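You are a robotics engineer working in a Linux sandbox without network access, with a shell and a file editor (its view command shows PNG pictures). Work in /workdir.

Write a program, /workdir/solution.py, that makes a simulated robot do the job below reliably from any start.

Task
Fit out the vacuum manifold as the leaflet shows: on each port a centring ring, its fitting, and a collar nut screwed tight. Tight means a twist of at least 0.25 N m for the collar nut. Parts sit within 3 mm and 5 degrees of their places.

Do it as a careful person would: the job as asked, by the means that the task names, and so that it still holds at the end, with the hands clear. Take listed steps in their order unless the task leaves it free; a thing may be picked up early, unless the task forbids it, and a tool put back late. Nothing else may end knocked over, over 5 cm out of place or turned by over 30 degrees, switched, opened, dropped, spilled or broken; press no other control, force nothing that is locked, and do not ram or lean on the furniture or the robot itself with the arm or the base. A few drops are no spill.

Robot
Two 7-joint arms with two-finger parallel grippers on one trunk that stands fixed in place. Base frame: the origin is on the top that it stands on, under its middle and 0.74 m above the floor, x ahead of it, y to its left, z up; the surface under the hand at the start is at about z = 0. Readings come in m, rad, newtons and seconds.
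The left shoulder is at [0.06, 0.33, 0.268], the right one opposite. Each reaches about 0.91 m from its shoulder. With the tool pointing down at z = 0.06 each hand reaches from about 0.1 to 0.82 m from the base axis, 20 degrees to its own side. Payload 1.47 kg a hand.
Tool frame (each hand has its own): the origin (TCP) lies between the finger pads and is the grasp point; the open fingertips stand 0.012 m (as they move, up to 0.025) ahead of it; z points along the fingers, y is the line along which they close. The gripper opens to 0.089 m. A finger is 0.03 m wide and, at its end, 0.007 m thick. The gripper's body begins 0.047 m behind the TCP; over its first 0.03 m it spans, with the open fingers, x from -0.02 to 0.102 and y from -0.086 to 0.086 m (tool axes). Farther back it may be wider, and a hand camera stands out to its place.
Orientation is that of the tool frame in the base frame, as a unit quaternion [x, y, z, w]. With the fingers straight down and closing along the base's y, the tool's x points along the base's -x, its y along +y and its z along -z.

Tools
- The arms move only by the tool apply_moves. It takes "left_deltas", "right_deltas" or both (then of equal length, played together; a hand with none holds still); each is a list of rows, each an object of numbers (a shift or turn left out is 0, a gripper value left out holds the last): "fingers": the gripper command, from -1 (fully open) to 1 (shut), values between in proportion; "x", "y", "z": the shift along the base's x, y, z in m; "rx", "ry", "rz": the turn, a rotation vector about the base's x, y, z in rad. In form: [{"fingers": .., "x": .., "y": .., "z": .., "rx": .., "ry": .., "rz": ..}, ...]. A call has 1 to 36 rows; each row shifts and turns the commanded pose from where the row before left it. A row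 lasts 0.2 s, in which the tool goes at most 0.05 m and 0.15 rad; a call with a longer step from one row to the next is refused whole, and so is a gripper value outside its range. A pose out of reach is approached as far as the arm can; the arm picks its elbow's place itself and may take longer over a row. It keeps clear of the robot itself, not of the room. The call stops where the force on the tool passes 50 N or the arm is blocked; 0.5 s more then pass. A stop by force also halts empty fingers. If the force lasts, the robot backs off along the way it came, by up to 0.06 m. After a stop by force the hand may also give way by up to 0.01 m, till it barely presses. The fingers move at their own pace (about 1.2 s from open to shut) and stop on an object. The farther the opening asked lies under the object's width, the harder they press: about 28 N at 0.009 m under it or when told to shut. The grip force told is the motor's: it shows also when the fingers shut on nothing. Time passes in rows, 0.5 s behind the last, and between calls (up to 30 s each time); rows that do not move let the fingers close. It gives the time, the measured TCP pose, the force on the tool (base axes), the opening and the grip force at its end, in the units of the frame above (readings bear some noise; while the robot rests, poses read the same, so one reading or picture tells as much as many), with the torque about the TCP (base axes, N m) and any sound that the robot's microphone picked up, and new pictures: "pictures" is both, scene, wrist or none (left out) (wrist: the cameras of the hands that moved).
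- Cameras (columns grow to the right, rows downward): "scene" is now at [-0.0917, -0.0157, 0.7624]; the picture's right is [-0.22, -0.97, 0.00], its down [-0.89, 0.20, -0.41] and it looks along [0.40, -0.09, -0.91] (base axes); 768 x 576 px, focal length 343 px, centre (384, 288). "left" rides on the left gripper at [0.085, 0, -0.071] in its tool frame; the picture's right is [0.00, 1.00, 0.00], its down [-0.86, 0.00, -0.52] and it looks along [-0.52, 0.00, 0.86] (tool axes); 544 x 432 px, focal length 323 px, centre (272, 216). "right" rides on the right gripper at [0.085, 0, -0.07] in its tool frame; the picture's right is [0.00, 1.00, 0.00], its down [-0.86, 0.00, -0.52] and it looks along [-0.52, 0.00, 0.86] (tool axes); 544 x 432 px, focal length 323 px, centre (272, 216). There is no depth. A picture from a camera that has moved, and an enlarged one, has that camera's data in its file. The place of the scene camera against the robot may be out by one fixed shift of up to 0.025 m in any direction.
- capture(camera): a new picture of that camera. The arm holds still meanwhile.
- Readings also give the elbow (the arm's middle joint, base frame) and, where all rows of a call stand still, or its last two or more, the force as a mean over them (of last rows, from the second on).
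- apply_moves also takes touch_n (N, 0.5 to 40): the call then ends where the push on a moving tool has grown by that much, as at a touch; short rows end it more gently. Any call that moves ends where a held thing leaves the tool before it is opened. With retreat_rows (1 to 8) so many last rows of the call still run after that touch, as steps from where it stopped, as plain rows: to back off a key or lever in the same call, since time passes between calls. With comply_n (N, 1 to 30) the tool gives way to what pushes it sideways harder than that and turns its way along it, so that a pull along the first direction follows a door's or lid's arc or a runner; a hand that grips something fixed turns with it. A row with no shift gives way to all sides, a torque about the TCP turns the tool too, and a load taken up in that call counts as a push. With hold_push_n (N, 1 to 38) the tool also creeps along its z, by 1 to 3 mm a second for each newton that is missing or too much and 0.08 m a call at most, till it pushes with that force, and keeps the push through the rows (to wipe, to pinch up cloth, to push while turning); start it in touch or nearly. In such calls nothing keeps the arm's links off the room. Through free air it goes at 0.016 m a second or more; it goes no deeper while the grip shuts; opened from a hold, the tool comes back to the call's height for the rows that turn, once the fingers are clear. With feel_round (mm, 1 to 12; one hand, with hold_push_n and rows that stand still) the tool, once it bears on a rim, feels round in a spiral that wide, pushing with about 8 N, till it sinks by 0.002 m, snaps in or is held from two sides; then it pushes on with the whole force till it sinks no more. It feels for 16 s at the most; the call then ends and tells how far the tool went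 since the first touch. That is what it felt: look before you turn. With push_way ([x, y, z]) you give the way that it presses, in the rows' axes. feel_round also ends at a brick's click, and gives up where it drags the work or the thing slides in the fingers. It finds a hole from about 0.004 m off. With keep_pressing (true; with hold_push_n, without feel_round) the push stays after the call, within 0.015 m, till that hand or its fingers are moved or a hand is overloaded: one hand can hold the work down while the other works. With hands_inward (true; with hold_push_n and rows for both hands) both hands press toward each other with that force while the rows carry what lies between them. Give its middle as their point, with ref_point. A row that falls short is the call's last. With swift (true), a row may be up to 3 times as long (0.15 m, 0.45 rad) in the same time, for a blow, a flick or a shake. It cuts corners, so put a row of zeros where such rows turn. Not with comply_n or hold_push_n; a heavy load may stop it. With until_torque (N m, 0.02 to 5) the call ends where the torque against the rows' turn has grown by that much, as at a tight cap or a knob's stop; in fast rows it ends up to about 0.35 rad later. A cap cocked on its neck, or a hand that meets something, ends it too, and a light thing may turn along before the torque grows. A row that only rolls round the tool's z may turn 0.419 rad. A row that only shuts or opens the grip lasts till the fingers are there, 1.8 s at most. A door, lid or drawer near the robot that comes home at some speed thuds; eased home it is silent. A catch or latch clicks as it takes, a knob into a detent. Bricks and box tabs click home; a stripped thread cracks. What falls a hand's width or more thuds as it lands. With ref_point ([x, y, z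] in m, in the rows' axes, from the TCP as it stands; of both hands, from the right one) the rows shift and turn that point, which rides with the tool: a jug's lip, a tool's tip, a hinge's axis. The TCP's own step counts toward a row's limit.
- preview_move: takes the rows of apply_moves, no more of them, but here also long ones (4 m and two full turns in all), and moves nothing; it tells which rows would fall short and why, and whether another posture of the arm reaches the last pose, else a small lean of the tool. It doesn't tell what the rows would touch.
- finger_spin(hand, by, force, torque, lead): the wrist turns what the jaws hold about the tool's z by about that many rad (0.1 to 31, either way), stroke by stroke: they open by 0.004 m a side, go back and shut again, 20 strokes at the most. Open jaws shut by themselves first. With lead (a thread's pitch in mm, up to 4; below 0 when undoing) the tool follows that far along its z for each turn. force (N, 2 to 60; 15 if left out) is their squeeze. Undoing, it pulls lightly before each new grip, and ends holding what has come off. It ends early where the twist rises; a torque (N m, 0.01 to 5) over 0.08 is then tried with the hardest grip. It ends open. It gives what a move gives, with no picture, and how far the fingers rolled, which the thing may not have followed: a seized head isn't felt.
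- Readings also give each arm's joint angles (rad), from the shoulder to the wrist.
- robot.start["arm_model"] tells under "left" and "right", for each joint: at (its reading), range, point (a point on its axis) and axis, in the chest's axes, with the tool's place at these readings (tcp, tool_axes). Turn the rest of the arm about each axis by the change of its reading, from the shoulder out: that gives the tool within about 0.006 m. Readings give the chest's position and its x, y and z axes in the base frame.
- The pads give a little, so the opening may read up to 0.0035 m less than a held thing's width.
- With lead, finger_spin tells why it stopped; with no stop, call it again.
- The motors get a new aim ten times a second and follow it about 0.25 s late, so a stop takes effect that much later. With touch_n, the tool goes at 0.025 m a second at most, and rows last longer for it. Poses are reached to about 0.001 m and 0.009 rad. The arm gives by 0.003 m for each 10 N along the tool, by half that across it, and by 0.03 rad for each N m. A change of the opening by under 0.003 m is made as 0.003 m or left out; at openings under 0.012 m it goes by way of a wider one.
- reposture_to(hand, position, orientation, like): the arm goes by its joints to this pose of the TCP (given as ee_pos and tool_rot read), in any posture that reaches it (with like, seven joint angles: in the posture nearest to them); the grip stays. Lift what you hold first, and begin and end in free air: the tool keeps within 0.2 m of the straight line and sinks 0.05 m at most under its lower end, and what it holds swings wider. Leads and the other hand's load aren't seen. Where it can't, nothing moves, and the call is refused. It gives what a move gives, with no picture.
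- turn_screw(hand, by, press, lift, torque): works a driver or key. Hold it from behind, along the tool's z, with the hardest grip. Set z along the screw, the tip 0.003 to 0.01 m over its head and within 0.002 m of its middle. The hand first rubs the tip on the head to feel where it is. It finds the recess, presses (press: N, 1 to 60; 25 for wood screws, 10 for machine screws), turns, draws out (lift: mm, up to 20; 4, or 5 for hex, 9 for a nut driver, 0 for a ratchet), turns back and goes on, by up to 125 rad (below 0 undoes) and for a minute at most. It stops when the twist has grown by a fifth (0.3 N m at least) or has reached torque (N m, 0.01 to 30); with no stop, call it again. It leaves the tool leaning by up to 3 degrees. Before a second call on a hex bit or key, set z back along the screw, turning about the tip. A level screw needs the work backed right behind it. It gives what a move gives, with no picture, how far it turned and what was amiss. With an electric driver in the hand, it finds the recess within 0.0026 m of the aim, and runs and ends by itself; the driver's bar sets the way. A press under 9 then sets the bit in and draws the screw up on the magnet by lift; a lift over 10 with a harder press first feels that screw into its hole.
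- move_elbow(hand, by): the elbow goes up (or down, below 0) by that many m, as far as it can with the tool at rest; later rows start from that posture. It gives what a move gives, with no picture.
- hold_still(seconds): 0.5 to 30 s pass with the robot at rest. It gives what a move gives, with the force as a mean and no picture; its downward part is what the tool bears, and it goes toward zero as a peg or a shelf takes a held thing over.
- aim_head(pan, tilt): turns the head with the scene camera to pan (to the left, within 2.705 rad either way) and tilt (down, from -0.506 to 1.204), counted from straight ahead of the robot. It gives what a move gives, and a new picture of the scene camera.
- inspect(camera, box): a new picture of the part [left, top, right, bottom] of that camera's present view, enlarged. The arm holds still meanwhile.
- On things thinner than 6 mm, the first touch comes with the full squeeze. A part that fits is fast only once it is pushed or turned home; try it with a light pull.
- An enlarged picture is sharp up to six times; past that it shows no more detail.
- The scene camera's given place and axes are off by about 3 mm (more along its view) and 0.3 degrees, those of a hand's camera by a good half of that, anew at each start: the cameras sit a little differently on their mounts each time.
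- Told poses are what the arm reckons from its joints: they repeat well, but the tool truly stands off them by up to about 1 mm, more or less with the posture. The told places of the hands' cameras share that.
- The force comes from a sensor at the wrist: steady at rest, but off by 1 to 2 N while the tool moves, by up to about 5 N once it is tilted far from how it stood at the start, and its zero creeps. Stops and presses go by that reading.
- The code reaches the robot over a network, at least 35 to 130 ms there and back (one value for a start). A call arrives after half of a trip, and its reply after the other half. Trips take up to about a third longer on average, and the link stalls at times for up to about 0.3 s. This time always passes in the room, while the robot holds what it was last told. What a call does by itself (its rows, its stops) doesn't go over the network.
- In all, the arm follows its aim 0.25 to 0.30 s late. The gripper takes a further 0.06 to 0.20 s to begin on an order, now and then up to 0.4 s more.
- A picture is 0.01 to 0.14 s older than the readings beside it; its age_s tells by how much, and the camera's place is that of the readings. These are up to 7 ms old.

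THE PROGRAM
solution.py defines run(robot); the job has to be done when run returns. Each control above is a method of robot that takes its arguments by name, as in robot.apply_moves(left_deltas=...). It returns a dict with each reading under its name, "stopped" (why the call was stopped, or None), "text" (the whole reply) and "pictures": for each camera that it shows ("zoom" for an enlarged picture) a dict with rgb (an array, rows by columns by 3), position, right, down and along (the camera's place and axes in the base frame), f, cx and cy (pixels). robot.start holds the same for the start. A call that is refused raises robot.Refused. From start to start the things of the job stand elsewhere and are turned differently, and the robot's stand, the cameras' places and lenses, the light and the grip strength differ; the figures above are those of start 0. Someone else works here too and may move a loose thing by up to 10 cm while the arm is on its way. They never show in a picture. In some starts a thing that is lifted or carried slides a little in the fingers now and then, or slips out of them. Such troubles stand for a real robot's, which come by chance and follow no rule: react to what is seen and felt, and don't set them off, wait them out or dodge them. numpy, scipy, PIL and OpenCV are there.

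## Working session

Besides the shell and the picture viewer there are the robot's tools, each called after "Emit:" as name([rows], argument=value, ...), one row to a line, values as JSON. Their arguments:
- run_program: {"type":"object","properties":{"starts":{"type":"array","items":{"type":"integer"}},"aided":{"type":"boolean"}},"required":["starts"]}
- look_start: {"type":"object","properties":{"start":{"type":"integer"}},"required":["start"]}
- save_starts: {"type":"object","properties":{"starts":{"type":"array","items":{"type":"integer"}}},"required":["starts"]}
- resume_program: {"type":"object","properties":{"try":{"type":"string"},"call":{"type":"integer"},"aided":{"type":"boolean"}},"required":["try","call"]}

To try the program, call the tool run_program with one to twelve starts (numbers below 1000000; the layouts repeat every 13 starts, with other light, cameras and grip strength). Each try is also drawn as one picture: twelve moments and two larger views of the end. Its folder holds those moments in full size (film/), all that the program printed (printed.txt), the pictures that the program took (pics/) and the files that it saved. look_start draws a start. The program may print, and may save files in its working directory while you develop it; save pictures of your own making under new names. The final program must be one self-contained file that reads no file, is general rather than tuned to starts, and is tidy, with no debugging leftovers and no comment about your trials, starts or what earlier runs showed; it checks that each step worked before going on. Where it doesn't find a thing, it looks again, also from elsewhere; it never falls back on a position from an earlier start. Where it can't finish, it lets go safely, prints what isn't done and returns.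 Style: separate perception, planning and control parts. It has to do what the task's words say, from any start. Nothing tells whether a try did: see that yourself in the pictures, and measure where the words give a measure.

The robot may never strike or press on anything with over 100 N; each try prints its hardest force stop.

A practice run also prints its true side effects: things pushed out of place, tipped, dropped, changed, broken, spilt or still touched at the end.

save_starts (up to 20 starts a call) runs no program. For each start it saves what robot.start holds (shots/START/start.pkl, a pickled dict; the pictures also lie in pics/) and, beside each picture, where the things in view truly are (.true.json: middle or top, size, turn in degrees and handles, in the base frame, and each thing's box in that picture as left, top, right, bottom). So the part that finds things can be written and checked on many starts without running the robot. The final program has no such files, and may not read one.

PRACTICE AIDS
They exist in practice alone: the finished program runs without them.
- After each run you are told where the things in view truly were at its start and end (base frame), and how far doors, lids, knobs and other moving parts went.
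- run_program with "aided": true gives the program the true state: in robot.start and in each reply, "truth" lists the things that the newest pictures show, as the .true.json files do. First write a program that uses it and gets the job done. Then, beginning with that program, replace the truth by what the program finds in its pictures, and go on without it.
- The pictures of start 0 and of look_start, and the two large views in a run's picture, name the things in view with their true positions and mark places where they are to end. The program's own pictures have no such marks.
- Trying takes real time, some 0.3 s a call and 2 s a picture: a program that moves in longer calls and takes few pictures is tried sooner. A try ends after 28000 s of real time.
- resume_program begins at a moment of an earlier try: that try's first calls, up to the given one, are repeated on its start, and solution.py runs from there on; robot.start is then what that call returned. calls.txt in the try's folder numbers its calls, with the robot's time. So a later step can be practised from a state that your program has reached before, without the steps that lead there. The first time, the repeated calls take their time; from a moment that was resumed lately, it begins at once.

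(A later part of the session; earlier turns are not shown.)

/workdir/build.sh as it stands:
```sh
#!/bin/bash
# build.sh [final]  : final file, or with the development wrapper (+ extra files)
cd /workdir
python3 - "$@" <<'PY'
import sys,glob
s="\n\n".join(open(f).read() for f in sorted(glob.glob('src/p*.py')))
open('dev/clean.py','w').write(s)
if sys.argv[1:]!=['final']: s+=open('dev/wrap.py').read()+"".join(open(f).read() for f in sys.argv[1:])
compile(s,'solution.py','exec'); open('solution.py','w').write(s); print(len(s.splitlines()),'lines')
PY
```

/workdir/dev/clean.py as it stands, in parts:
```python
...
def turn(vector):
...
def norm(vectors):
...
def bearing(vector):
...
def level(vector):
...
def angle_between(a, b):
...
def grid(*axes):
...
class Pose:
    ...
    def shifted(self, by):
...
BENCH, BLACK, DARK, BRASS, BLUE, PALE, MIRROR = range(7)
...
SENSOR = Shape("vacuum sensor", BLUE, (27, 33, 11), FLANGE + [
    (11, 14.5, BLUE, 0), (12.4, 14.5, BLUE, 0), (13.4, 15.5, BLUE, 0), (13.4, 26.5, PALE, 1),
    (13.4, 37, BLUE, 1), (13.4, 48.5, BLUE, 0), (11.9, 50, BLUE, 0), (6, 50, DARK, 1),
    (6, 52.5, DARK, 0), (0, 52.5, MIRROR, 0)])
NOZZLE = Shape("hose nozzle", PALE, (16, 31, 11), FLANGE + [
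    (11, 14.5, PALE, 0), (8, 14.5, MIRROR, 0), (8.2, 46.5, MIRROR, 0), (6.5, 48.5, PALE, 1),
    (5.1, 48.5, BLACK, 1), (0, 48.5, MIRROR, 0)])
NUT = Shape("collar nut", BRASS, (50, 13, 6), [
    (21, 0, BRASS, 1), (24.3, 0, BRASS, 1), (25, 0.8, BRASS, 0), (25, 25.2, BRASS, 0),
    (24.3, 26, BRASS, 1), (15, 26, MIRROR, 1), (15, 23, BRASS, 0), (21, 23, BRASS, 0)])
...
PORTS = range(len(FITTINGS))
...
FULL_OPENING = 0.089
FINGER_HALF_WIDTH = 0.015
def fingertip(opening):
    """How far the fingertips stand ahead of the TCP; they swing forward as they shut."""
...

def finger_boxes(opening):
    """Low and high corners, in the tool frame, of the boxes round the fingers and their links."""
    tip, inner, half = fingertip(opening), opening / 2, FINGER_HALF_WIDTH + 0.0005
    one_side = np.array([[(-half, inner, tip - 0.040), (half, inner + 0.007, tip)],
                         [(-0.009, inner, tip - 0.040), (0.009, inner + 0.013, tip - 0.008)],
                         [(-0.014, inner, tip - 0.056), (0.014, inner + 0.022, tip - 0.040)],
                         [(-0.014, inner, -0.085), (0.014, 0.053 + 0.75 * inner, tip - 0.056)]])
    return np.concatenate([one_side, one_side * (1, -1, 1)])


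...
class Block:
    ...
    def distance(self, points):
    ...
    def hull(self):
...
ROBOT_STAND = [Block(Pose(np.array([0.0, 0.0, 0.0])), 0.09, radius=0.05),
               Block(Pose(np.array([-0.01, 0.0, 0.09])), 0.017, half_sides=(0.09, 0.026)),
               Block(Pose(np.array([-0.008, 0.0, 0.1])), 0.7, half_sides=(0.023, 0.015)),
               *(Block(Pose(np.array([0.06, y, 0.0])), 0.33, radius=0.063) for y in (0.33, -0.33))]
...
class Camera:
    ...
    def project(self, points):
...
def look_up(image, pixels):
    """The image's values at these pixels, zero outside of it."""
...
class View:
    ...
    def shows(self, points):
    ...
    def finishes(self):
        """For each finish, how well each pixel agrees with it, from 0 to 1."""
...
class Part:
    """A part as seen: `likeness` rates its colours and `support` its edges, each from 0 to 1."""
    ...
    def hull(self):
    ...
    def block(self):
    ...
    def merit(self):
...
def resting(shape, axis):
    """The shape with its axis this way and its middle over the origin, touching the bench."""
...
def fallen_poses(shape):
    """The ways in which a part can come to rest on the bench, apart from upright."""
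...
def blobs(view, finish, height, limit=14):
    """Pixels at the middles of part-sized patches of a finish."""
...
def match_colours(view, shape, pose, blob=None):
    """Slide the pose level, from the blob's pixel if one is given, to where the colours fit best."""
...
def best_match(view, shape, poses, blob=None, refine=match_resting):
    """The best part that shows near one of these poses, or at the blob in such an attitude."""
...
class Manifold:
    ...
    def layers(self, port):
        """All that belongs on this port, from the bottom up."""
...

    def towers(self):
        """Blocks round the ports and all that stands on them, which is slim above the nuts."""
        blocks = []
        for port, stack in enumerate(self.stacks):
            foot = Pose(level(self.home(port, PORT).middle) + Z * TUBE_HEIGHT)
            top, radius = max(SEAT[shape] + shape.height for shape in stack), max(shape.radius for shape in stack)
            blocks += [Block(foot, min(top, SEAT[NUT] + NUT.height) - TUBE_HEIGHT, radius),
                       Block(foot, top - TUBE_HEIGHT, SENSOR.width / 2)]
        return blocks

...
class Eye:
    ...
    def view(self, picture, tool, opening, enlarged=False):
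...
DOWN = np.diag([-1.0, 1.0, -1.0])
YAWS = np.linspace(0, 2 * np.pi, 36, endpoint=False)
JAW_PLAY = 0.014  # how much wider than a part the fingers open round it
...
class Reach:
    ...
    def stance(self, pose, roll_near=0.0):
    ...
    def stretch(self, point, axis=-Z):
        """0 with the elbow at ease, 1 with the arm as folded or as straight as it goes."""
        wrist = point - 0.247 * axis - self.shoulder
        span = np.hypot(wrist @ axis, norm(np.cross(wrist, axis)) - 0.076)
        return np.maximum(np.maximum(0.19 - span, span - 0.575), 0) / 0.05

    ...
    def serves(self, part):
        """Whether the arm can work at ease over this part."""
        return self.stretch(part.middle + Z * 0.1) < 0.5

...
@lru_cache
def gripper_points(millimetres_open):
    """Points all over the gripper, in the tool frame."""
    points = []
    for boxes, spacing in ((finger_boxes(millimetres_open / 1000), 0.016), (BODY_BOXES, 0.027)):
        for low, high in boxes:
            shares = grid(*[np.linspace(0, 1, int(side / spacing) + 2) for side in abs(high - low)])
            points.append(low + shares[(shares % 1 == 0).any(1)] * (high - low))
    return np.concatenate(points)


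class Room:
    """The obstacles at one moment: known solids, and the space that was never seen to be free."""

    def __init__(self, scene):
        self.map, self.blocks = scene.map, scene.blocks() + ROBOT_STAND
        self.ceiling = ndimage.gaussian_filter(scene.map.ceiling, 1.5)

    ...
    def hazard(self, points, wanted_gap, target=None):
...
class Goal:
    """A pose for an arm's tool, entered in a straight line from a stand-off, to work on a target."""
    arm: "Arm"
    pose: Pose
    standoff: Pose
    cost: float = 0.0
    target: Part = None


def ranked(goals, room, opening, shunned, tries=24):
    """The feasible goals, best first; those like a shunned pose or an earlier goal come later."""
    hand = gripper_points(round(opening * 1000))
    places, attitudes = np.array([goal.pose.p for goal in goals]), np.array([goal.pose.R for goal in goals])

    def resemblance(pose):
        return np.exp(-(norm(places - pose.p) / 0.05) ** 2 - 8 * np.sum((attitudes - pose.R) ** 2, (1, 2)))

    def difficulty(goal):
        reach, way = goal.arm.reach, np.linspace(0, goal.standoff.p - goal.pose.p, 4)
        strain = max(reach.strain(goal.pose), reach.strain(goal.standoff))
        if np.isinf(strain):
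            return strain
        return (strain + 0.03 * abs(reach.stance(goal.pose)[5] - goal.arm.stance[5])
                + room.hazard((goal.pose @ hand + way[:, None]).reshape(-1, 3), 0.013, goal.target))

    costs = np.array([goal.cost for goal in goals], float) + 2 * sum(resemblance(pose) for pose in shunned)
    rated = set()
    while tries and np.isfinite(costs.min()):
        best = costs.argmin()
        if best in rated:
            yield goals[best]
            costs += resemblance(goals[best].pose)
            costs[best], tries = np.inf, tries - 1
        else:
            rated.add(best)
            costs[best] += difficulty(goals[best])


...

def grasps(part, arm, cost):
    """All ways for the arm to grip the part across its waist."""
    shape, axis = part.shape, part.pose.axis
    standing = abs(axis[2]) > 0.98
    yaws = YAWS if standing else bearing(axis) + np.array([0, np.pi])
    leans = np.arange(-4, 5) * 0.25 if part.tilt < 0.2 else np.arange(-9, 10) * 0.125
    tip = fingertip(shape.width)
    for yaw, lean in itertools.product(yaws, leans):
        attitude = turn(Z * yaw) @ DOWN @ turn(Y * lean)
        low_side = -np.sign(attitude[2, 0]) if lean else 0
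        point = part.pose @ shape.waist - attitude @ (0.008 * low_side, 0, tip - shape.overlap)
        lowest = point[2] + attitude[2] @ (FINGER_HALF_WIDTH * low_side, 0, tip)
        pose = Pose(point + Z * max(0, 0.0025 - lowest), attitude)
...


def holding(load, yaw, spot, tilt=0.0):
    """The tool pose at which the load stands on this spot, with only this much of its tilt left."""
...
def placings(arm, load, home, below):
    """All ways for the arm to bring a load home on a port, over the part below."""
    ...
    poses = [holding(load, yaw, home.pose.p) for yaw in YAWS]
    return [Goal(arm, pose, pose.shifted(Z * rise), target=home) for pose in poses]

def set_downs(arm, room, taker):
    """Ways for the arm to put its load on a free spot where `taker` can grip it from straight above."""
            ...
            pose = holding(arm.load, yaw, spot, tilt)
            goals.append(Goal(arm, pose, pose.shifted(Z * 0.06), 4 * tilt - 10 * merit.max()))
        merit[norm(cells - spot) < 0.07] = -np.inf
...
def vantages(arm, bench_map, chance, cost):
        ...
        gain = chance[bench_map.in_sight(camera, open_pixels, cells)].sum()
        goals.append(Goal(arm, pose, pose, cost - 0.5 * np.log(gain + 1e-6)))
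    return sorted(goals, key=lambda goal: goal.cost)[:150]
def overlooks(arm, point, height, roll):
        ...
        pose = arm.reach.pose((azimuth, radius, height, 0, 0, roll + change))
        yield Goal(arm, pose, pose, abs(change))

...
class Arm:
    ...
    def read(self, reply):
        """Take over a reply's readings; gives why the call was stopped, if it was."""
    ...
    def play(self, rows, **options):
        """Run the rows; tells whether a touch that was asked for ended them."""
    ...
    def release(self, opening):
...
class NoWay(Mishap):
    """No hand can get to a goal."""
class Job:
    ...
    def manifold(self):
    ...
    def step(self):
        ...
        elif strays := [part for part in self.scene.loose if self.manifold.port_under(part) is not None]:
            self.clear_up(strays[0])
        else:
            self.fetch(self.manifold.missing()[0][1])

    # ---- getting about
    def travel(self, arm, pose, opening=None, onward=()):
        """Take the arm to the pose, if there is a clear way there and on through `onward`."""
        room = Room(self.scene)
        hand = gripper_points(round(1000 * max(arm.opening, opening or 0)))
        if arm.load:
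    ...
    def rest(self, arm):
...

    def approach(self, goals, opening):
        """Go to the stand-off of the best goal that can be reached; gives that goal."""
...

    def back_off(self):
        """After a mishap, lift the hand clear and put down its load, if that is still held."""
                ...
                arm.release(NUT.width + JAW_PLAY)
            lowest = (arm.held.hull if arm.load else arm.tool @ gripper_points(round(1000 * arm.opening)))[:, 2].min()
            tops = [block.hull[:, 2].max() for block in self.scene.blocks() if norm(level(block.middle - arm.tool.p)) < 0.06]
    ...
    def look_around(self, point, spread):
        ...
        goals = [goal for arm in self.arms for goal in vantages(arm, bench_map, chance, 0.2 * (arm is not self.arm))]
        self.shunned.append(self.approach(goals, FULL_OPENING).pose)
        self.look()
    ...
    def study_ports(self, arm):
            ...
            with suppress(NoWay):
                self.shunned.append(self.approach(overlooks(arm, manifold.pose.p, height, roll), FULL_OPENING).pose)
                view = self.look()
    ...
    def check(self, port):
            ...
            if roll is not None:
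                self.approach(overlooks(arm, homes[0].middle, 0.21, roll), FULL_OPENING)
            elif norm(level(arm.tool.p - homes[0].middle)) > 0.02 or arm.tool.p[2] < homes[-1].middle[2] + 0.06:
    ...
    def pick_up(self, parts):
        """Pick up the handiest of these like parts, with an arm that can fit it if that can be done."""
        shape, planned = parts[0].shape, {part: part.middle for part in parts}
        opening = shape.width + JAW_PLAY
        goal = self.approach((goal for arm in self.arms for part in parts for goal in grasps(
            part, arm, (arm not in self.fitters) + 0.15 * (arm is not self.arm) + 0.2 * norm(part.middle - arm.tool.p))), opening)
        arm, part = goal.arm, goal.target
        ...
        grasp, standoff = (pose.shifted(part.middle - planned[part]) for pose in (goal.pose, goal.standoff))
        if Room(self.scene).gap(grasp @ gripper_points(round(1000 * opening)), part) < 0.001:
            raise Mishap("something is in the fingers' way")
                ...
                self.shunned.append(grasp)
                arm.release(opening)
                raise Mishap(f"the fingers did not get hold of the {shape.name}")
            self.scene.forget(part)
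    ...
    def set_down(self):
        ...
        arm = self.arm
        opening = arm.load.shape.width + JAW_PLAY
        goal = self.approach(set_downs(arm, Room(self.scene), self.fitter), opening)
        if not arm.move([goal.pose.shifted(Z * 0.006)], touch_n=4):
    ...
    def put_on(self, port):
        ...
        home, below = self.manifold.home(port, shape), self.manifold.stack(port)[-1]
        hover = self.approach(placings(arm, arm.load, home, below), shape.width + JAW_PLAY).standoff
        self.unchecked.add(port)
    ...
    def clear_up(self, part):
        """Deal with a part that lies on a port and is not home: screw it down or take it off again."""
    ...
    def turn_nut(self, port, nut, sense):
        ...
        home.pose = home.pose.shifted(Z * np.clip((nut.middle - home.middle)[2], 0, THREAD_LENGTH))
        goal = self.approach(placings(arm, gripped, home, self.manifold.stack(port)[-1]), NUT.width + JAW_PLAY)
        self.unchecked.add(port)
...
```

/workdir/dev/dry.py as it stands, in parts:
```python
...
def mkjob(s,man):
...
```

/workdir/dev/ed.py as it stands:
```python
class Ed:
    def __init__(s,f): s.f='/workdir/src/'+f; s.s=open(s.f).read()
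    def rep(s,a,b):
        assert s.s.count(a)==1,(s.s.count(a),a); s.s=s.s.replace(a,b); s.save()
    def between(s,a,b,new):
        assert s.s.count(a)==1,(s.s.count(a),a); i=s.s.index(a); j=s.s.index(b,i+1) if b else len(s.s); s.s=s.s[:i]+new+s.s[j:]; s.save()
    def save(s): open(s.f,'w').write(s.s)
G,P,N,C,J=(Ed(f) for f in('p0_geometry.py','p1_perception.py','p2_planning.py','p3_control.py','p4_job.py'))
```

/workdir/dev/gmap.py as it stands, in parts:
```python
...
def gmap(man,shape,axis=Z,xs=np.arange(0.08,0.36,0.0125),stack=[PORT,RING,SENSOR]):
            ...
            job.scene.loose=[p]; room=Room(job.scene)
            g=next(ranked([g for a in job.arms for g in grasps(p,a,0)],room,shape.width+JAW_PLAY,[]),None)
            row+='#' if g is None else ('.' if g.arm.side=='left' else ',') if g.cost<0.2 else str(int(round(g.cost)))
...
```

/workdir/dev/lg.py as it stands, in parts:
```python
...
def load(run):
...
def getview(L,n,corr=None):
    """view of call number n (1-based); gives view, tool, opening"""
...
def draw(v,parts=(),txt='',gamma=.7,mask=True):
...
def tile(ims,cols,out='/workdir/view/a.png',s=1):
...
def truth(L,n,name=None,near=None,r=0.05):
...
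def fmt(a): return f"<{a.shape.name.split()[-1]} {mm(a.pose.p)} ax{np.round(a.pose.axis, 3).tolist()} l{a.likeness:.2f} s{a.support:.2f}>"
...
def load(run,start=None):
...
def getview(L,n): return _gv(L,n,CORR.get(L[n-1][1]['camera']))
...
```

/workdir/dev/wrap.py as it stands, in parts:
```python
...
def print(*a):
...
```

```bash
cd /workdir && cat > /tmp/e.py <<'E'
exec(open('/workdir/dev/ed.py').read())
N.rep("return np.maximum(np.maximum(0.19 - span, span - 0.575), 0) / 0.05","return np.maximum((0.19 - span) / 0.08, (span - 0.575) / 0.05).clip(0)")
N.rep("return self.stretch(part.middle + Z * 0.1) < 0.5","return self.stretch(part.middle + Z * 0.1) < 0.45")
N.rep('''    def __init__(self, scene):
        self.map, self.blocks = scene.map, scene.blocks() + ROBOT_STAND''','''    def __init__(self, scene, more_blocks=()):
        self.map, self.blocks = scene.map, [*scene.blocks(), *ROBOT_STAND, *more_blocks]''')
N.rep('''    standoff: Pose
    cost: float = 0.0''','''    standoff: Pose
    opening: float
    cost: float = 0.0''')
N.between("def ranked(","    def resemblance",'''def ranked(goals, room, shunned, tries=24, dearest=np.inf):
    """The feasible goals, best first; those like a shunned pose or an earlier goal come later."""
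    places, attitudes = np.array([goal.pose.p for goal in goals]), np.array([goal.pose.R for goal in goals])

''')
N.rep('''            return strain
        return (strain + 0.03 * abs(reach.stance(goal.pose)[5] - goal.arm.stance[5])
                + room.hazard((goal.pose @ hand + way[:, None]).reshape(-1, 3), 0.013, goal.target))''','''            return strain
        swept = (goal.pose @ gripper_points(goal.opening) + way[:, None]).reshape(-1, 3)
        return strain + 0.03 * abs(reach.stance(goal.pose)[5] - goal.arm.stance[5]) + room.hazard(swept, 0.013, goal.target)''')
N.rep("while tries and np.isfinite(costs.min()):","while tries and costs.min() < dearest:")
N.rep("def gripper_points(millimetres_open):","def gripper_points(opening):")
N.rep("finger_boxes(millimetres_open / 1000)","finger_boxes(opening)")
N.between("def grasps(","def holding(",'''def grasps(part, arm, cost=0.0):
    """All ways for the arm to grip the part across its waist, or, for lack of room, higher up and with less play."""
    shape, axis, top = part.shape, part.pose.axis, part.hull[:, 2].max()
    standing = abs(axis[2]) > 0.98
    yaws = YAWS if standing else bearing(axis) + np.array([0, np.pi])
    leans = np.arange(-4, 5) * 0.25 if part.tilt < 0.2 else np.arange(-9, 10) * 0.125
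    tip = fingertip(shape.width)
    for yaw, lean in itertools.product(yaws, leans):
        attitude = turn(Z * yaw) @ DOWN @ turn(Y * lean)
        low_side = -np.sign(attitude[2, 0]) if lean else 0
        point = part.pose @ shape.waist - attitude @ (0.008 * low_side, 0, tip - shape.overlap)
        lowest = point[2] + attitude[2] @ (FINGER_HALF_WIDTH * low_side, 0, tip)
        clear, skew = max(SENSOR.height, top) + 0.015 - lowest, angle_between(axis, -attitude[:, 2])
        for cramped in (0, 1):
            pose = Pose(point + Z * max(0, 0.0025 - lowest, cramped * standing * min(0.008, top - lowest - 0.011)), attitude)
            for retreat in [Z, pose.axis / pose.axis[2]] if lean else [Z]:
                yield Goal(arm, pose, pose.shifted(clear * retreat), shape.width + JAW_PLAY / (1 + cramped),
                           cost + 4 * skew + cramped, part)


def hemmed_in(scene, arms, shunned):
    """The loose parts that a hand can get at now, but hardly once the ports are built up."""
    towers = scene.manifold.towers(finished=True)

    def within_reach(part, blocks):
        return any(ranked([goal for arm in arms for goal in grasps(part, arm)], Room(scene, blocks), shunned, dearest=3))

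    return [part for part in scene.loose if min(block.distance(part.middle) for block in towers) < 0.1
            and not within_reach(part, towers) and within_reach(part, ())]


''')
N.rep("return [Goal(arm, pose, pose.shifted(Z * rise), target=home) for pose in poses]","return [Goal(arm, pose, pose.shifted(Z * rise), load.shape.width + JAW_PLAY, target=home) for pose in poses]")
N.rep("goals.append(Goal(arm, pose, pose.shifted(Z * 0.06), 4 * tilt - 10 * merit.max()))","goals.append(Goal(arm, pose, pose.shifted(Z * 0.06), arm.load.shape.width + JAW_PLAY, 4 * tilt - 10 * merit.max()))")
N.rep("Goal(arm, pose, pose, cost - 0.5","Goal(arm, pose, pose, FULL_OPENING, cost - 0.5")
N.rep("Goal(arm, pose, pose, abs(change))","Goal(arm, pose, pose, FULL_OPENING, abs(change))")
P.rep('''    def towers(self):
        """Blocks round the ports and all that stands on them, which is slim above the nuts."""
        blocks = []
        for port, stack in enumerate(self.stacks):
''','''    def towers(self, finished=False):
        """Blocks round the ports and all that stands or is to stand on them, which is slim above the nuts."""
        blocks = []
        for port in PORTS:
            stack = self.layers(port) if finished else self.stacks[port]
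''')
J.rep("hand = gripper_points(round(1000 * max(arm.opening, opening or 0)))","hand = gripper_points(max(arm.opening, opening or 0))")
J.between("    def approach(","    def back_off(",'''    def approach(self, goals):
        """Go to the stand-off of the best goal that can be reached; gives that goal."""
        refused = []
        for goal in ranked(list(goals), Room(self.scene), self.shunned):
            for other in self.arms:
                if other is not goal.arm:
                    self.rest(other)
            self.arm = goal.arm
            if self.travel(goal.arm, goal.standoff, None if goal.arm.load else goal.opening, [goal.pose]):
                return goal
            refused.append(goal.pose)
        self.shunned += refused
        raise NoWay("there is no clear way for the hand")

''')
J.rep("gripper_points(round(1000 * arm.opening))","gripper_points(arm.opening)")
J.rep("self.approach(goals, FULL_OPENING)","self.approach(goals)")
J.rep("height, roll), FULL_OPENING).pose)","height, roll)).pose)")
J.rep("0.21, roll), FULL_OPENING)","0.21, roll))")
J.rep('''        opening = shape.width + JAW_PLAY
        goal = self.approach((goal for arm in self.arms for part in parts for goal in grasps(
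            part, arm, (arm not in self.fitters) + 0.15 * (arm is not self.arm) + 0.2 * norm(part.middle - arm.tool.p))), opening)''','''        goal = self.approach(goal for arm in self.arms for part in parts for goal in grasps(
            part, arm, (arm not in self.fitters) + 0.15 * (arm is not self.arm) + 0.2 * norm(part.middle - arm.tool.p)))''')
J.rep("gripper_points(round(1000 * opening)), part)","gripper_points(goal.opening), part)")
J.rep('''                arm.release(opening)
                raise''','''                arm.release(goal.opening)
                raise''')
J.rep('''        opening = arm.load.shape.width + JAW_PLAY
        goal = self.approach(set_downs(arm, Room(self.scene), self.fitter), opening)''','''        goal = self.approach(set_downs(arm, Room(self.scene), self.fitter))''')
J.rep("        arm.release(opening)\n","        arm.release(goal.opening)\n")
J.rep("placings(arm, arm.load, home, below), shape.width + JAW_PLAY)","placings(arm, arm.load, home, below))")
J.rep("self.manifold.stack(port)[-1]), NUT.width + JAW_PLAY)","self.manifold.stack(port)[-1]))")
J.rep('''            self.clear_up(strays[0])
''','''            self.clear_up(strays[0])
        elif awkward := hemmed_in(self.scene, self.arms, self.shunned):
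            self.pick_up(awkward[:1])
''')
E
python3 /tmp/e.py && bash build.sh && sed -i 's/room,shape.width+JAW_PLAY,\[\])/room,[])/' dev/gmap.py && cat > /tmp/c.py <<'E'
exec(open('/workdir/dev/gmap.py').read())
job=mkjob(12,[0.2607,-0.408,0]); p=Part(NUT,Pose(np.array([0.196,-0.420,0]))); job.scene.loose=[p]; job.manifold.label_scores=np.eye(3)
t=time.time(); print(hemmed_in(job.scene,job.arms,[]),time.time()-t)
for g in ranked([g for a in job.arms for g in grasps(p,a)],Room(job.scene),[],5): print(np.round(g.arm.reach.stance(g.pose),2),g.opening,g.cost)
E
python3 /tmp/c.py; sed -n '/188\]/,/ #311/p' runs/012_start18/trace.txt | cut -c1-210 | head -90
```

```text
1746 lines
[Part(shape=<clean.Shape object at 0x7f78672f6b10>, pose=Pose(p=array([ 0.196, -0.42 ,  0.   ]), R=array([[1., 0., 0.],
       [0., 1., 0.],
       [0., 0., 1.]])), likeness=1.0, support=1.0)] 0.8525323867797852
[-0.6   0.16  0.03 -0.18  0.18 -2.37] 0.064 1.0000000000000002
[-0.59  0.16  0.03 -0.1   0.23 -2.72] 0.064 1.0000000000000002
[-0.59  0.16  0.03 -0.06  0.24  0.24] 0.064 1.0000000000000002
[-0.6   0.16  0.03 -0.14  0.21 -2.54] 0.064 1.0
[-0.6   0.16  0.04 -0.18  0.18  0.78] 0.057 2.0
[266 #188]    STOP apply_moves stopped in row 6 (right hand): the held thing left the tool; the commanded pose is now the measured one
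[266 #188]      heard: thud
Trying again: stopped in row 6 (right hand): the held thing left the tool; the commanded pose is now the measured one.
[266 #188] > back_off 
[267 #190]    find_held <pose [362.4, 66.0, 221.5]> <nozzle [0.7, 0.0, 45.3] ax[-0.002, -0.0, -1.0] l1.00 s1.00> 0.0000 -> <nozzle [7.1, -3.4, 43.5] ax[-0.277, 0.0, -0.961] l1.00 s0.11> 
[267 #190] > lose <nozzle [362.6, 65.4, 176.2] ax[0.001, 0.0, 1.0] l1.00 s1.00>
[267 #197]    look  -> . -nozzle cpu5.2
[276 #199]    approach 0.0890 -> <goal right [260.0, -17.9, 210.0] st[1.0, 0.37, 0.21, 0.0, 0.0, -2.05] c0.00> 
[276 #200]    uppermost 0 -> <plug [260.6, -17.7, 83.8] ax[-0.0, -0.003, 1.0] l0.92 s0.96> home[260.0, -17.9]
[279 #202]    approach 0.0890 -> <goal right [259.8, -107.9, 210.0] st[0.84, 0.3, 0.21, 0.0, 0.0, -2.05] c0.00> 
[279 #203]    uppermost 1 -> <sensor [260.7, -106.3, 81.4] ax[0.002, -0.009, 1.0] l0.82 s0.97> home[259.8, -107.9]
[281 #205]    approach 0.0890 -> <goal right [259.7, -197.9, 210.0] st[0.58, 0.24, 0.21, 0.0, 0.0, -2.05] c0.00> 
[281 #206]    uppermost 2 -> <ring [260.4, -196.8, 70.7] ax[0.0, -0.005, 1.0] l0.93 s0.98> home[259.7, -197.9]
[285 #208]    approach 0.0890 -> <goal right [303.8, -78.8, 330.0] st[0.8, 0.35, 0.33, 0.0, 0.0, -2.2] c0.02> 
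[285 #212]    look  -> .  cpu3.9
[292 #214]    approach 0.0890 -> <goal right [373.5, -7.1, 330.0] st[0.8, 0.45, 0.33, 0.0, 0.0, -2.2] c0.11> 
[292 #221]    look  -> .  cpu5.2
[301 #223]    approach 0.0890 -> <goal right [566.6, -115.7, 330.0] st[0.4, 0.55, 0.33, 0.0, 0.0, -1.1] c0.26> 
[301 #230]    look  -> .  cpu4.5
[312 #232]    approach 0.0890 -> <goal right [259.3, 182.7, 330.0] st[1.2, 0.55, 0.33, 0.0, 0.0, -2.2] c0.30> 
[312 #236]    look  -> .  cpu4.0
[320 #238]    approach 0.0890 -> <goal right [443.2, 64.6, 330.0] st[0.8, 0.55, 0.33, 0.0, 0.0, -2.2] c0.37> 
[320 #245]    look  -> .  cpu4.5
[328 #247]    approach 0.0890 -> <goal right [382.4, -193.6, 330.0] st[0.4, 0.35, 0.33, 0.0, 0.0, -2.2] c0.50> 
[328 #253]    look  -> .  cpu4.1
[336 #255]    approach 0.0890 -> <goal right [566.6, -115.7, 330.0] st[0.4, 0.55, 0.33, 0.0, 0.0, -2.2] c0.69> 
[336 #258]    look  -> .  cpu2.6
[351 #263]    approach 0.0890 -> <goal left [510.0, 330.1, 330.0] st[0.0, 0.45, 0.33, 0.0, 0.0, -1.1] c0.73> 
[351 #267]    look  -> .  cpu3.3
[359 #269]    approach 0.0890 -> <goal left [566.6, 115.9, 330.0] st[-0.4, 0.55, 0.33, 0.0, 0.0, -2.2] c0.70> 
[359 #273]    look  -> .  cpu3.4
[374 #276]    approach 0.0890 -> <goal left [46.9, -119.7, 330.0] st[-1.6, 0.45, 0.33, 0.0, 0.0, 2.2] c0.62> 
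[374 #279]    look  -> .  cpu2.7
[384 #281]    approach 0.0890 -> <goal left [234.2, 509.4, 330.0] st[0.8, 0.25, 0.33, 0.0, 0.0, 1.1] c0.77> 
[384 #289]    look  -> .  cpu4.8
[398 #295]    approach 0.0890 -> <goal right [610.0, -329.9, 330.0] st[0.0, 0.55, 0.33, 0.0, 0.0, -1.1] c0.83> 
[398 #297]    look  -> .  cpu2.8
[406 #299]    approach 0.0890 -> <goal right [303.8, -78.8, 330.0] st[0.8, 0.35, 0.33, 0.0, 0.0, -1.1] c0.43> 
[406 #303]    look  -> .  cpu4.1
[416 #306]    approach 0.0890 -> <goal right [410.0, -329.9, 330.0] st[0.0, 0.35, 0.33, 0.0, 0.0, -1.1] c0.62> 
[416 #311]    look  -> . +<nozzle [142.7, 131.6, 19.4] ax[-0.969, -0.063, -0.238] l0.92 s0.79> cpu3.9
```

```bash
cd /workdir && cat > /tmp/a.py <<'E'
exec(open('/workdir/dev/lg.py').read())
st,L,txt=load(12,18)
ims=[]
for n in range(190,325):
    if L[n-1][0]!='capture': continue
    t=truth(L,n,'nozzle')
    if not t: continue
    v=getview(L,n)[0]; c=np.array(t[0][1]); q=v.camera.project(c)
    poses=[resting(NOZZLE,Z)]+fallen_poses(NOZZLE)
    b=blobs(v,PALE,0.024,99); d=norm(b-q) if len(b) else np.array([99])
    m=best_match(v,NOZZLE,poses,q)
    print(n,t,q.round(),v.shows(c),round(norm(c-v.camera.pose.p),2),'blob',d.argmin(),len(b),d.min().round(),fmt(m))
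    im=draw(v,[],str(n)); cv2.circle(im,tuple(q.astype(int)),25,(255,0,0))
    for p in b: cv2.circle(im,tuple(p.astype(int)),3,(0,255,0))
    ims.append(im)
tile(ims[:6],3)
E
python3 /tmp/a.py; sed -n '/ #311/,/ #362/p' runs/012_start18/trace.txt | cut -c1-250 | head -40
```

```text
190 [('hose nozzle', [0.12, 0.131, 0.013], 104)] [441. 272.] True 0.42 blob 14 15 6.0 <nozzle [140.6, 131.3, 18.6] ax[-0.975, 0.183, -0.126] l1.00 s0.48>
191 [('hose nozzle', [0.12, 0.131, 0.013], 104)] [441. 272.] True 0.42 blob 14 15 6.0 <nozzle [140.7, 131.1, 18.8] ax[-0.981, 0.136, -0.138] l1.00 s0.51>
209 [('hose nozzle', [0.12, 0.131, 0.013], 104)] [366. 262.] True 0.53 blob 29 36 5.0 <nozzle [144.6, 131.1, 19.5] ax[-0.966, -0.07, -0.248] l0.99 s0.58>
215 [('hose nozzle', [0.12, 0.131, 0.013], 104)] [430. 231.] True 0.52 blob 31 37 3.0 <nozzle [144.3, 131.7, 19.5] ax[-0.962, -0.115, -0.249] l0.95 s0.56>
224 [('hose nozzle', [0.12, 0.131, 0.013], 104)] [321. 367.] True 0.71 blob 34 46 3.0 <nozzle [145.5, 132.0, 19.3] ax[-0.972, -0.046, -0.229] l1.00 s0.61>
233 [('hose nozzle', [0.12, 0.131, 0.013], 104)] [391. 133.] True 0.43 blob 25 32 2.0 <nozzle [145.5, 132.1, 19.4] ax[-0.971, -0.036, -0.236] l0.97 s0.75>
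239 [('hose nozzle', [0.12, 0.131, 0.013], 104)] [502. 197.] True 0.54 blob 44 46 4.0 <nozzle [145.6, 130.7, 19.2] ax[-0.974, -0.081, -0.212] l0.96 s0.65>
248 [('hose nozzle', [0.12, 0.131, 0.013], 104)] [480. 272.] True 0.61 blob 27 46 4.0 <nozzle [144.5, 130.0, 19.7] ax[-0.966, -0.051, -0.253] l0.91 s0.57>
256 [('hose nozzle', [0.12, 0.131, 0.013], 104)] [625. 208.] False 0.67 blob 60 61 101.0 <nozzle [128.3, 118.3, 19.4] ax[-0.372, 0.897, -0.238] l0.45 s0.00>
264 [('hose nozzle', [0.12, 0.131, 0.013], 104)] [650. 103.] False 0.59 blob 0 34 171.0 <nozzle [157.4, 142.2, 48.5] ax[0.0, -0.0, -1.0] l0.45 s0.00>
270 [('hose nozzle', [0.12, 0.131, 0.013], 104)] [ 700. -573.] False 0.54 blob 2 99 724.0 <nozzle [112.1, 123.5, 19.4] ax[0.897, 0.372, -0.238] l0.45 s0.00>
277 [('hose nozzle', [0.12, 0.131, 0.013], 104)] [  76. -142.] False 0.44 blob 3 99 223.0 <nozzle [100.3, 127.9, 19.4] ax[0.971, 0.0, -0.238] l0.45 s0.00>
282 [('hose nozzle', [0.12, 0.131, 0.013], 104)] [135. 301.] False 0.61 blob 33 41 60.0 <nozzle [136.4, 149.7, 19.4] ax[-0.372, -0.897, -0.238] l0.63 s0.00>
296 [('hose nozzle', [0.12, 0.131, 0.013], 104)] [377. 402.] True 0.85 blob 35 43 21.0 <nozzle [151.6, 120.5, 8.2] ax[-0.26, 0.382, 0.887] l0.50 s0.44>
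300 [('hose nozzle', [0.12, 0.131, 0.013], 104)] [179. 263.] True 0.53 blob 30 33 4.0 <nozzle [144.5, 131.4, 19.2] ax[-0.968, -0.128, -0.216] l0.94 s0.57>
307 [('hose nozzle', [0.12, 0.131, 0.013], 104)] [296. 379.] True 0.74 blob 10 48 3.0 <nozzle [144.2, 129.1, 19.3] ax[-0.972, -0.05, -0.228] l0.86 s0.66>
315 [('hose nozzle', [0.12, 0.131, 0.013], 104)] [274. 333.] True 0.19 blob 3 6 29.0 <nozzle [145.7, 132.7, 19.5] ax[-0.968, -0.034, -0.249] l0.92 s0.60>
318 [('hose nozzle', [0.12, 0.133, 0.013], 104)] [274. 299.] True 0.13 blob 2 3 56.0 <nozzle [144.8, 136.0, 21.1] ax[-0.956, -0.075, -0.285] l0.78 s0.70>
[416 #311]    look  -> . +<nozzle [142.7, 131.6, 19.4] ax[-0.969, -0.063, -0.238] l0.92 s0.79> cpu3.9
[416 #311] > pick_up [<nozzle [142.7, 131.6, 19.4] ax[-0.969, -0.063, -0.238] l0.92 s0.79>]
      PREVIEW right hand would fall short: row 20, 21, 22, 23 (row 20: the arm would meet the robot's body; short by 0.014 m and 0.035 rad; another posture of the arm reaches the last pose)
[426 #314]    approach 0.0300 -> <goal right [103.5, 129.0, 26.8] st[1.48, 0.46, 0.03, -1.11, -0.18, -1.41] c2.87> 
[426 #315]    look  -> . 
[426 #315]    confirm <nozzle [142.7, 131.6, 19.4] ax[-0.969, -0.063, -0.238] l0.92 s0.79> -> None 
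[432 #318]    confirm <nozzle [145.8, 132.7, 19.4] ax[-0.969, -0.036, -0.245] l0.92 s0.79> -> None 
[433 #319]    grip right <nozzle [144.7, 136.0, 21.2] ax[-0.955, -0.076, -0.287] l0.92 s0.79> -> True tcp[106.3, 131.1, 27.3] F[1.0, 0.1, 3.4] op0.0156 sq27.1 held<nozzle [144.9, 133.5, 21.2] ax[-0.956, -0.061, -0.288] l1.00 s1.00>
[435 #320] > set_down 
[442 #322]    approach 0.0300 -> <goal right [147.0, 150.0, 35.3] st[1.39, 0.49, 0.04, 0.72, 0.13, -1.39] c-0.87> 
[446 #324] > lose <nozzle [130.4, 150.2, 2.9] ax[-0.001, -0.0, 1.0] l1.00 s1.00>
[449 #328]    look  -> . +<nozzle [127.6, 150.6, 0.0] ax[0.0, 0.0, 1.0] l0.94 s0.83> -nozzle
[449 #328] > pick_up [<nozzle [127.6, 150.6, 0.0] ax[0.0, 0.0, 1.0] l0.94 s0.83>]
[455 #331]    approach 0.0300 -> <goal right [127.6, 150.6, 45.0] st[1.43, 0.49, 0.04, 0.0, 0.0, -1.43] c0.01> 
[455 #332]    look  -> . 
[455 #332]    confirm <nozzle [127.1, 151.0, 0.0] ax[0.0, 0.0, 1.0] l0.94 s0.83> -> None 
[459 #335]    confirm <nozzle [127.1, 151.0, 0.0] ax[0.0, 0.0, 1.0] l0.94 s0.83> -> None 
[460 #336]    grip right <nozzle [127.3, 150.7, 0.0] ax[0.0, 0.0, 1.0] l0.94 s0.83> -> True tcp[127.0, 150.6, 45.1] F[0.0, -0.1, 0.5] op0.0156 sq27.1 held<nozzle [127.3, 150.5, 0.0] ax[0.0, 0.002, 1.0] l1.00 s1.00>
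[462 #337] > put_on 2
[467 #339]    approach 0.0300 -> <goal right [259.5, -197.7, 127.1] st[0.59, 0.24, 0.13, -0.0, -0.0, -1.46] c0.00> 
[467 #340]    find_held <pose [259.9, -197.6, 181.5]> <nozzle [0.2, 0.0, 45.1] ax[0.002, 0.0, -1.0] l1.00 s1.00> 0.0156 -> <nozzle [0.8, -0.6, 45.4] ax[0.056, -0.0, -0.998] l1.00 s0.86> 
[467 #340]    line_up 2 <ring [259.7, -197.9, 72.0] ax[0.0, 0.0, 1.0] l1.00 s1.00> -> <ring [260.5, -197.4, 72.0] ax[0.0, 0.0, 1.0] l0.86 s0.92> 
[473 #344]    lower_onto <ring [260.5, -197.4, 72.0] ax[0.0, 0.0, 1.0] l0.86 s0.92> -> False tcp[258.5, -195.5, 132.8] F[0.1, -0.1, 0.0] op0.0156 sq26.6 held<nozzle [261.1, -197.7, 87.5] ax[-0.001, 0.001, 1.0] l1.00 s1.00>
[476 #346]    find_held <pose [257.8, -195.9, 181.4]> <nozzle [0.8, -0.6, 45.4] ax[0.056, -0.0, -0.998] l1.00 s0.86> 0.0156 -> <nozzle [-0.7, -0.7, 48.5] ax[0.023, 0.0, -1.0] l1.00 s0.92> 
[476 #346]    line_up 2 <ring [259.7, -197.9, 72.0] ax[0.0, 0.0, 1.0] l1.00 s1.00> -> <ring [260.5, -197.3, 72.0] ax[0.0, 0.0, 1.0] l0.83 s0.88> 
[483 #350]    lower_onto <ring [260.5, -197.3, 72.0] ax[0.0, 0.0, 1.0] l0.83 s0.88> -> True tcp[259.7, -197.5, 131.6] F[-0.7, -0.7, 2.9] op0.0156 sq26.8 held<nozzle [260.5, -197.4, 83.1] ax[-0.001, 0.001, 1.0] l1.00 s1.00>
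[486 #353]    uppermost 2 -> <nozzle [261.0, -198.0, 82.1] ax[-0.004, 0.001, 1.0] l1.00 s0.81> home[259.7, -197.9]
[486 #353] > pick_up [<nut [370.9, -112.5, 0.0] ax[0.0, 0.0, 1.0] l0.95 s0.90>,<nut [156.8, -258.6, 0.0] ax[0.0, 0.0, 1.0] l0.86 s0.90>,<nut [401.7, -294.9, -0.0] ax[0.0, 0.0, 1.0] l0.91 s0.88>]
[489 #355]    approach 0.0640 -> <goal right [370.9, -112.5, 29.6] st[0.61, 0.38, 0.03, 0.0, 0.0, -1.48] c0.04> 
[489 #356]    look  -> . -nozzle
[489 #356]    confirm <nut [371.9, -113.0, 0.0] ax[0.0, 0.0, 1.0] l0.95 s0.90> -> None 
[494 #359]    confirm <nut [371.9, -113.0, 0.0] ax[0.0, 0.0, 1.0] l0.95 s0.90> -> None 
[496 #360]    grip right <nut [371.9, -112.8, 0.0] ax[0.0, 0.0, 1.0] l0.95 s0.90> -> True tcp[371.4, -112.9, 29.1] F[-0.1, 0.1, 0.4] op0.0492 sq27.3 held<nut [371.5, -113.1, 0.0] ax[0.001, 0.001, 1.0] l1.00 s1.00>
[498 #361] > put_on 0
[501 #363]    approach 0.0640 -> <goal right [259.8, -17.7, 96.1] st[1.0, 0.37, 0.1, -0.0, 0.0, -1.87] c0.00> 
[501 #364]    find_held <pose [260.2, -18.6, 208.6]> <nut [0.2, 0.0, 29.1] ax[0.003, -0.0, -1.0] l1.00 s1.00> 0.0492 -> <nut [0.2, -0.4, 29.1] ax[0.003, 0.0, -1.0] l1.00 s0.86> 
[501 #364]    line_up 0 <plug [260.0, -17.9, 82.0] ax[0.0, 0.0, 1.0] l1.00 s1.00> -> <plug [260.5, -16.9, 82.0] ax[0.0, 0.0, 1.0] l0.89 s0.83> 
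[514 #371]    lower_onto <plug [260.5, -16.9, 82.0] ax[0.0, 0.0, 1.0] l0.89 s0.83> -> True tcp[259.6, -16.7, 102.6] F[-0.5, -0.6, 0.3] op0.0492 sq26.3 held<nut [260.1, -16.7, 73.5] ax[0.001, 0.005, 1.0] l1.00 s1.00>
[517 #374]    uppermost 0 -> <nut [260.3, -17.0, 72.2] ax[0.004, -0.007, 1.0] l0.77 s0.91> home[260.0, -17.9]
[517 #374] > turn_nut 0 <nut [260.3, -17.0, 72.2] ax[0.004, -0.007, 1.0] l0.77 s0.91> 1
```

View /workdir/view/a.png

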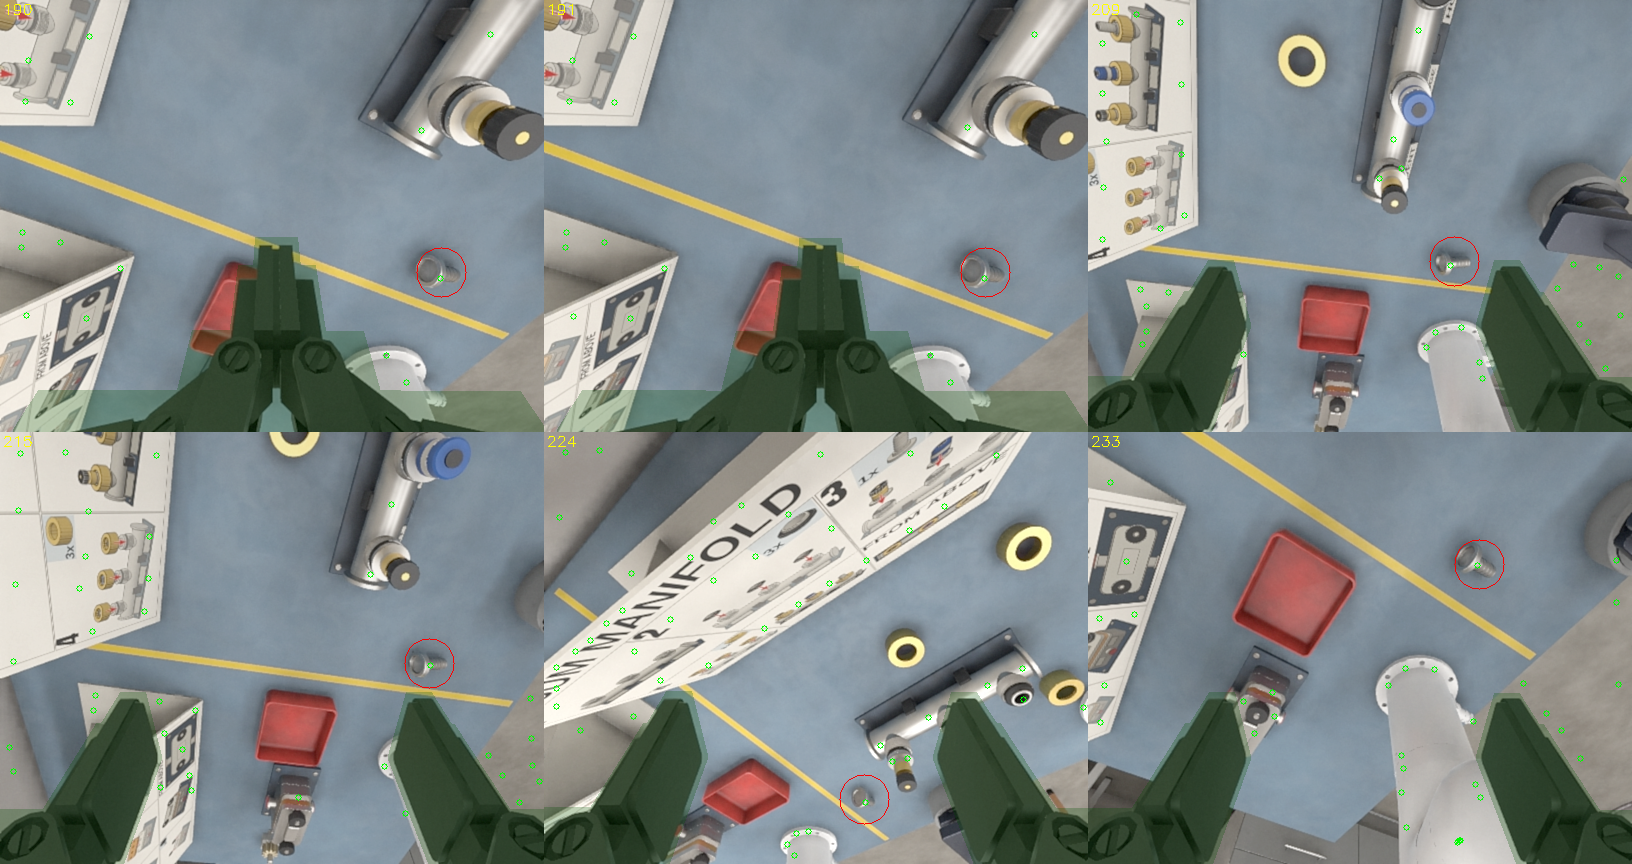

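```bash
cd /workdir && cat > /tmp/e.py <<'E'
exec(open('/workdir/dev/ed.py').read())
P.between("def blobs(","def match_colours(",'''def blobs(view, finish, height, limit=14):
    """Pixels at the middles of part-sized patches of a finish; first those with the bench all round."""
    camera, cell = view.camera, 0.003
    span, size = 1.5 * (camera.pose.p[2] - height), (0.016 if finish == BRASS else 0.011) / cell
    steps = np.arange(-span, span, cell)
    pixels = camera.project(level(camera.pose.p) + grid(steps, steps, [height])).reshape(len(steps), -1, 2)

    def from_above(image, blur):
        return cv2.GaussianBlur(look_up(image * view.open, pixels).astype(np.float32), (0, 0), blur)

    response = from_above(view.finishes[finish], size) - 0.8 * from_above(view.finishes[finish], 2.2 * size)
    bench = from_above(view.finishes[BENCH] * (1 - view.finishes[PALE]), 2.2 * size)
    peaks = (response == ndimage.maximum_filter(response, 7)) & (response > 0.13 - 0.1 * bench)
    return pixels[peaks][np.argsort(-(response * bench ** 2)[peaks])[:limit]]


''')
E
python3 /tmp/e.py && bash build.sh && python3 /tmp/a.py | cut -c1-110; cat dev/t1.py
```

```text
1749 lines
190 [('hose nozzle', [0.12, 0.131, 0.013], 104)] [441. 272.] True 0.42 blob 0 19 6.0 <nozzle [140.6, 131.3, 18
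191 [('hose nozzle', [0.12, 0.131, 0.013], 104)] [441. 272.] True 0.42 blob 0 16 6.0 <nozzle [140.7, 131.1, 18
209 [('hose nozzle', [0.12, 0.131, 0.013], 104)] [366. 262.] True 0.53 blob 0 39 5.0 <nozzle [144.6, 131.1, 19
215 [('hose nozzle', [0.12, 0.131, 0.013], 104)] [430. 231.] True 0.52 blob 0 40 3.0 <nozzle [144.3, 131.7, 19
224 [('hose nozzle', [0.12, 0.131, 0.013], 104)] [321. 367.] True 0.71 blob 0 55 3.0 <nozzle [145.5, 132.0, 19
233 [('hose nozzle', [0.12, 0.131, 0.013], 104)] [391. 133.] True 0.43 blob 0 34 2.0 <nozzle [145.5, 132.1, 19
239 [('hose nozzle', [0.12, 0.131, 0.013], 104)] [502. 197.] True 0.54 blob 0 52 4.0 <nozzle [145.6, 130.7, 19
248 [('hose nozzle', [0.12, 0.131, 0.013], 104)] [480. 272.] True 0.61 blob 1 50 4.0 <nozzle [144.5, 130.0, 19
256 [('hose nozzle', [0.12, 0.131, 0.013], 104)] [625. 208.] False 0.67 blob 9 65 101.0 <nozzle [128.3, 118.3,
264 [('hose nozzle', [0.12, 0.131, 0.013], 104)] [650. 103.] False 0.59 blob 11 39 171.0 <nozzle [157.4, 142.2
270 [('hose nozzle', [0.12, 0.131, 0.013], 104)] [ 700. -573.] False 0.54 blob 4 99 696.0 <nozzle [112.1, 123.
277 [('hose nozzle', [0.12, 0.131, 0.013], 104)] [  76. -142.] False 0.44 blob 16 99 223.0 <nozzle [100.3, 127
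282 [('hose nozzle', [0.12, 0.131, 0.013], 104)] [135. 301.] False 0.61 blob 9 47 33.0 <nozzle [136.4, 149.7, 
296 [('hose nozzle', [0.12, 0.131, 0.013], 104)] [377. 402.] True 0.85 blob 23 51 12.0 <nozzle [151.6, 120.5, 
300 [('hose nozzle', [0.12, 0.131, 0.013], 104)] [179. 263.] True 0.53 blob 0 38 4.0 <nozzle [144.5, 131.4, 19
307 [('hose nozzle', [0.12, 0.131, 0.013], 104)] [296. 379.] True 0.74 blob 1 52 3.0 <nozzle [144.2, 129.1, 19
315 [('hose nozzle', [0.12, 0.131, 0.013], 104)] [274. 333.] True 0.19 blob 2 10 29.0 <nozzle [145.7, 132.7, 1
318 [('hose nozzle', [0.12, 0.133, 0.013], 104)] [274. 299.] True 0.13 blob 0 3 56.0 <nozzle [144.8, 136.0, 21
import sys,json,pickle,time
exec(open('src/p0_geometry.py').read()+open('src/p1_perception.py').read().replace('part.merit > 1.2','part.merit > 0.9').replace('support > 0.4','support > 0.2'))
def mkview(p,tool,op,bench=None):
    cam=Camera(Pose(np.array(p['position']),Rotation.from_matrix(np.c_[p['right'],p['down'],p['along']]).as_matrix()),p['f'],np.array([p['cx'],p['cy']])-.5,p['rgb'].shape[:2])
    b=bench_colour(p['rgb']) if bench is None else bench
    return View(p['rgb'],cam,b,cam.past_fingers(tool,op))
def crop(v,part,n=160,txt=''):
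    u=v.camera.project(part.middle); r=v.camera.f*part.shape.extent*1.3/v.camera.depth(part.middle); k=2*r/n
    im=cv2.warpAffine((v.rgb*(0.6+0.4*v.open[...,None])).astype(np.uint8),np.array([[k,0,u[0]-r],[0,k,u[1]-r]]),(n,n),flags=cv2.WARP_INVERSE_MAP|cv2.INTER_CUBIC)
    im=(255*(im/255.)**.7).astype(np.uint8)
    for q in (traced(v,part.shape,part.pose)[1]-u+r)/k:
        if 0<=q.min() and q.max()<n-1: im[int(round(q[1])),int(round(q[0]))]=(255,0,0)
    cv2.putText(im,txt+' %.2f %.2f'%(part.likeness,part.support),(1,10),0,0.35,(0,255,0)); return im
def tile(ims,cols,out):
    h=max(i.shape[0] for i in ims); w=max(i.shape[1] for i in ims); rows=-(-len(ims)//cols)
    M=np.zeros((rows*h,cols*w,3),np.uint8)
    for k,i in enumerate(ims): M[k//cols*h:k//cols*h+i.shape[0],k%cols*w:k%cols*w+i.shape[1]]=i
    cv2.imwrite(out,M[...,::-1])
if __name__=='__main__':
  good={};bad=[];t0=time.time();n=0;st={}
  for s in range(33):
    d=pickle.load(open(f'shots/{s}/start.pkl','rb'))
    for c in('left','right'):
        v=mkview(d['pictures'][c],Pose(np.array(d[c+'_ee_pos']),Rotation.from_quat(d[c+'_tool_rot']).as_matrix()),0.089)
        if v.bench is None: print('nobench',s,c); continue
        T=json.load(open(f'shots/{s}/pics/000_{c}.true.json'))['things']; n+=1
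        for sh in (RING,PLUG,SENSOR,NOZZLE,NUT):
            F=find_parts(v,sh,[resting(sh,Z)]); tt=[np.array(t['centre']) for t in T if t['name']==sh.name]
            for f in F:
                e=min([norm(f.middle-t) for t in tt]+[1])
                if e<0.01: good.setdefault(sh.name,[]).append((f.merit,crop(v,f,txt=f'{s}{c[0]}'))); st.setdefault(sh.name,[]).append((f.likeness,f.support,f.merit,e*1000))
                else: bad.append((f.merit,crop(v,f,txt=f'{s}{c[0]} '+sh.name[-4:])))
            for t in tt:
                if look_up(v.open,v.camera.project(sh.hull+level(t))).all() and not any(norm(f.middle-t)<0.01 for f in F): print('miss',s,c,sh.name,t)
  print((time.time()-t0)/n)
  for k,x in st.items(): print(k,len(x),np.percentile(x,[0,10,50,100],axis=0).round(2).T.tolist())
  ims=[]
  for k,x in good.items(): x.sort(key=lambda a:a[0]); x=x[:7]+x[-3:]; ims+=[a[1] for a in x]+[x[0][1]*0]*(10-len(x))
  bad.sort(key=lambda a:-a[0]); print(len(bad))
  tile(ims+[b[1] for b in bad[:10]],10,'view/a.png')
```

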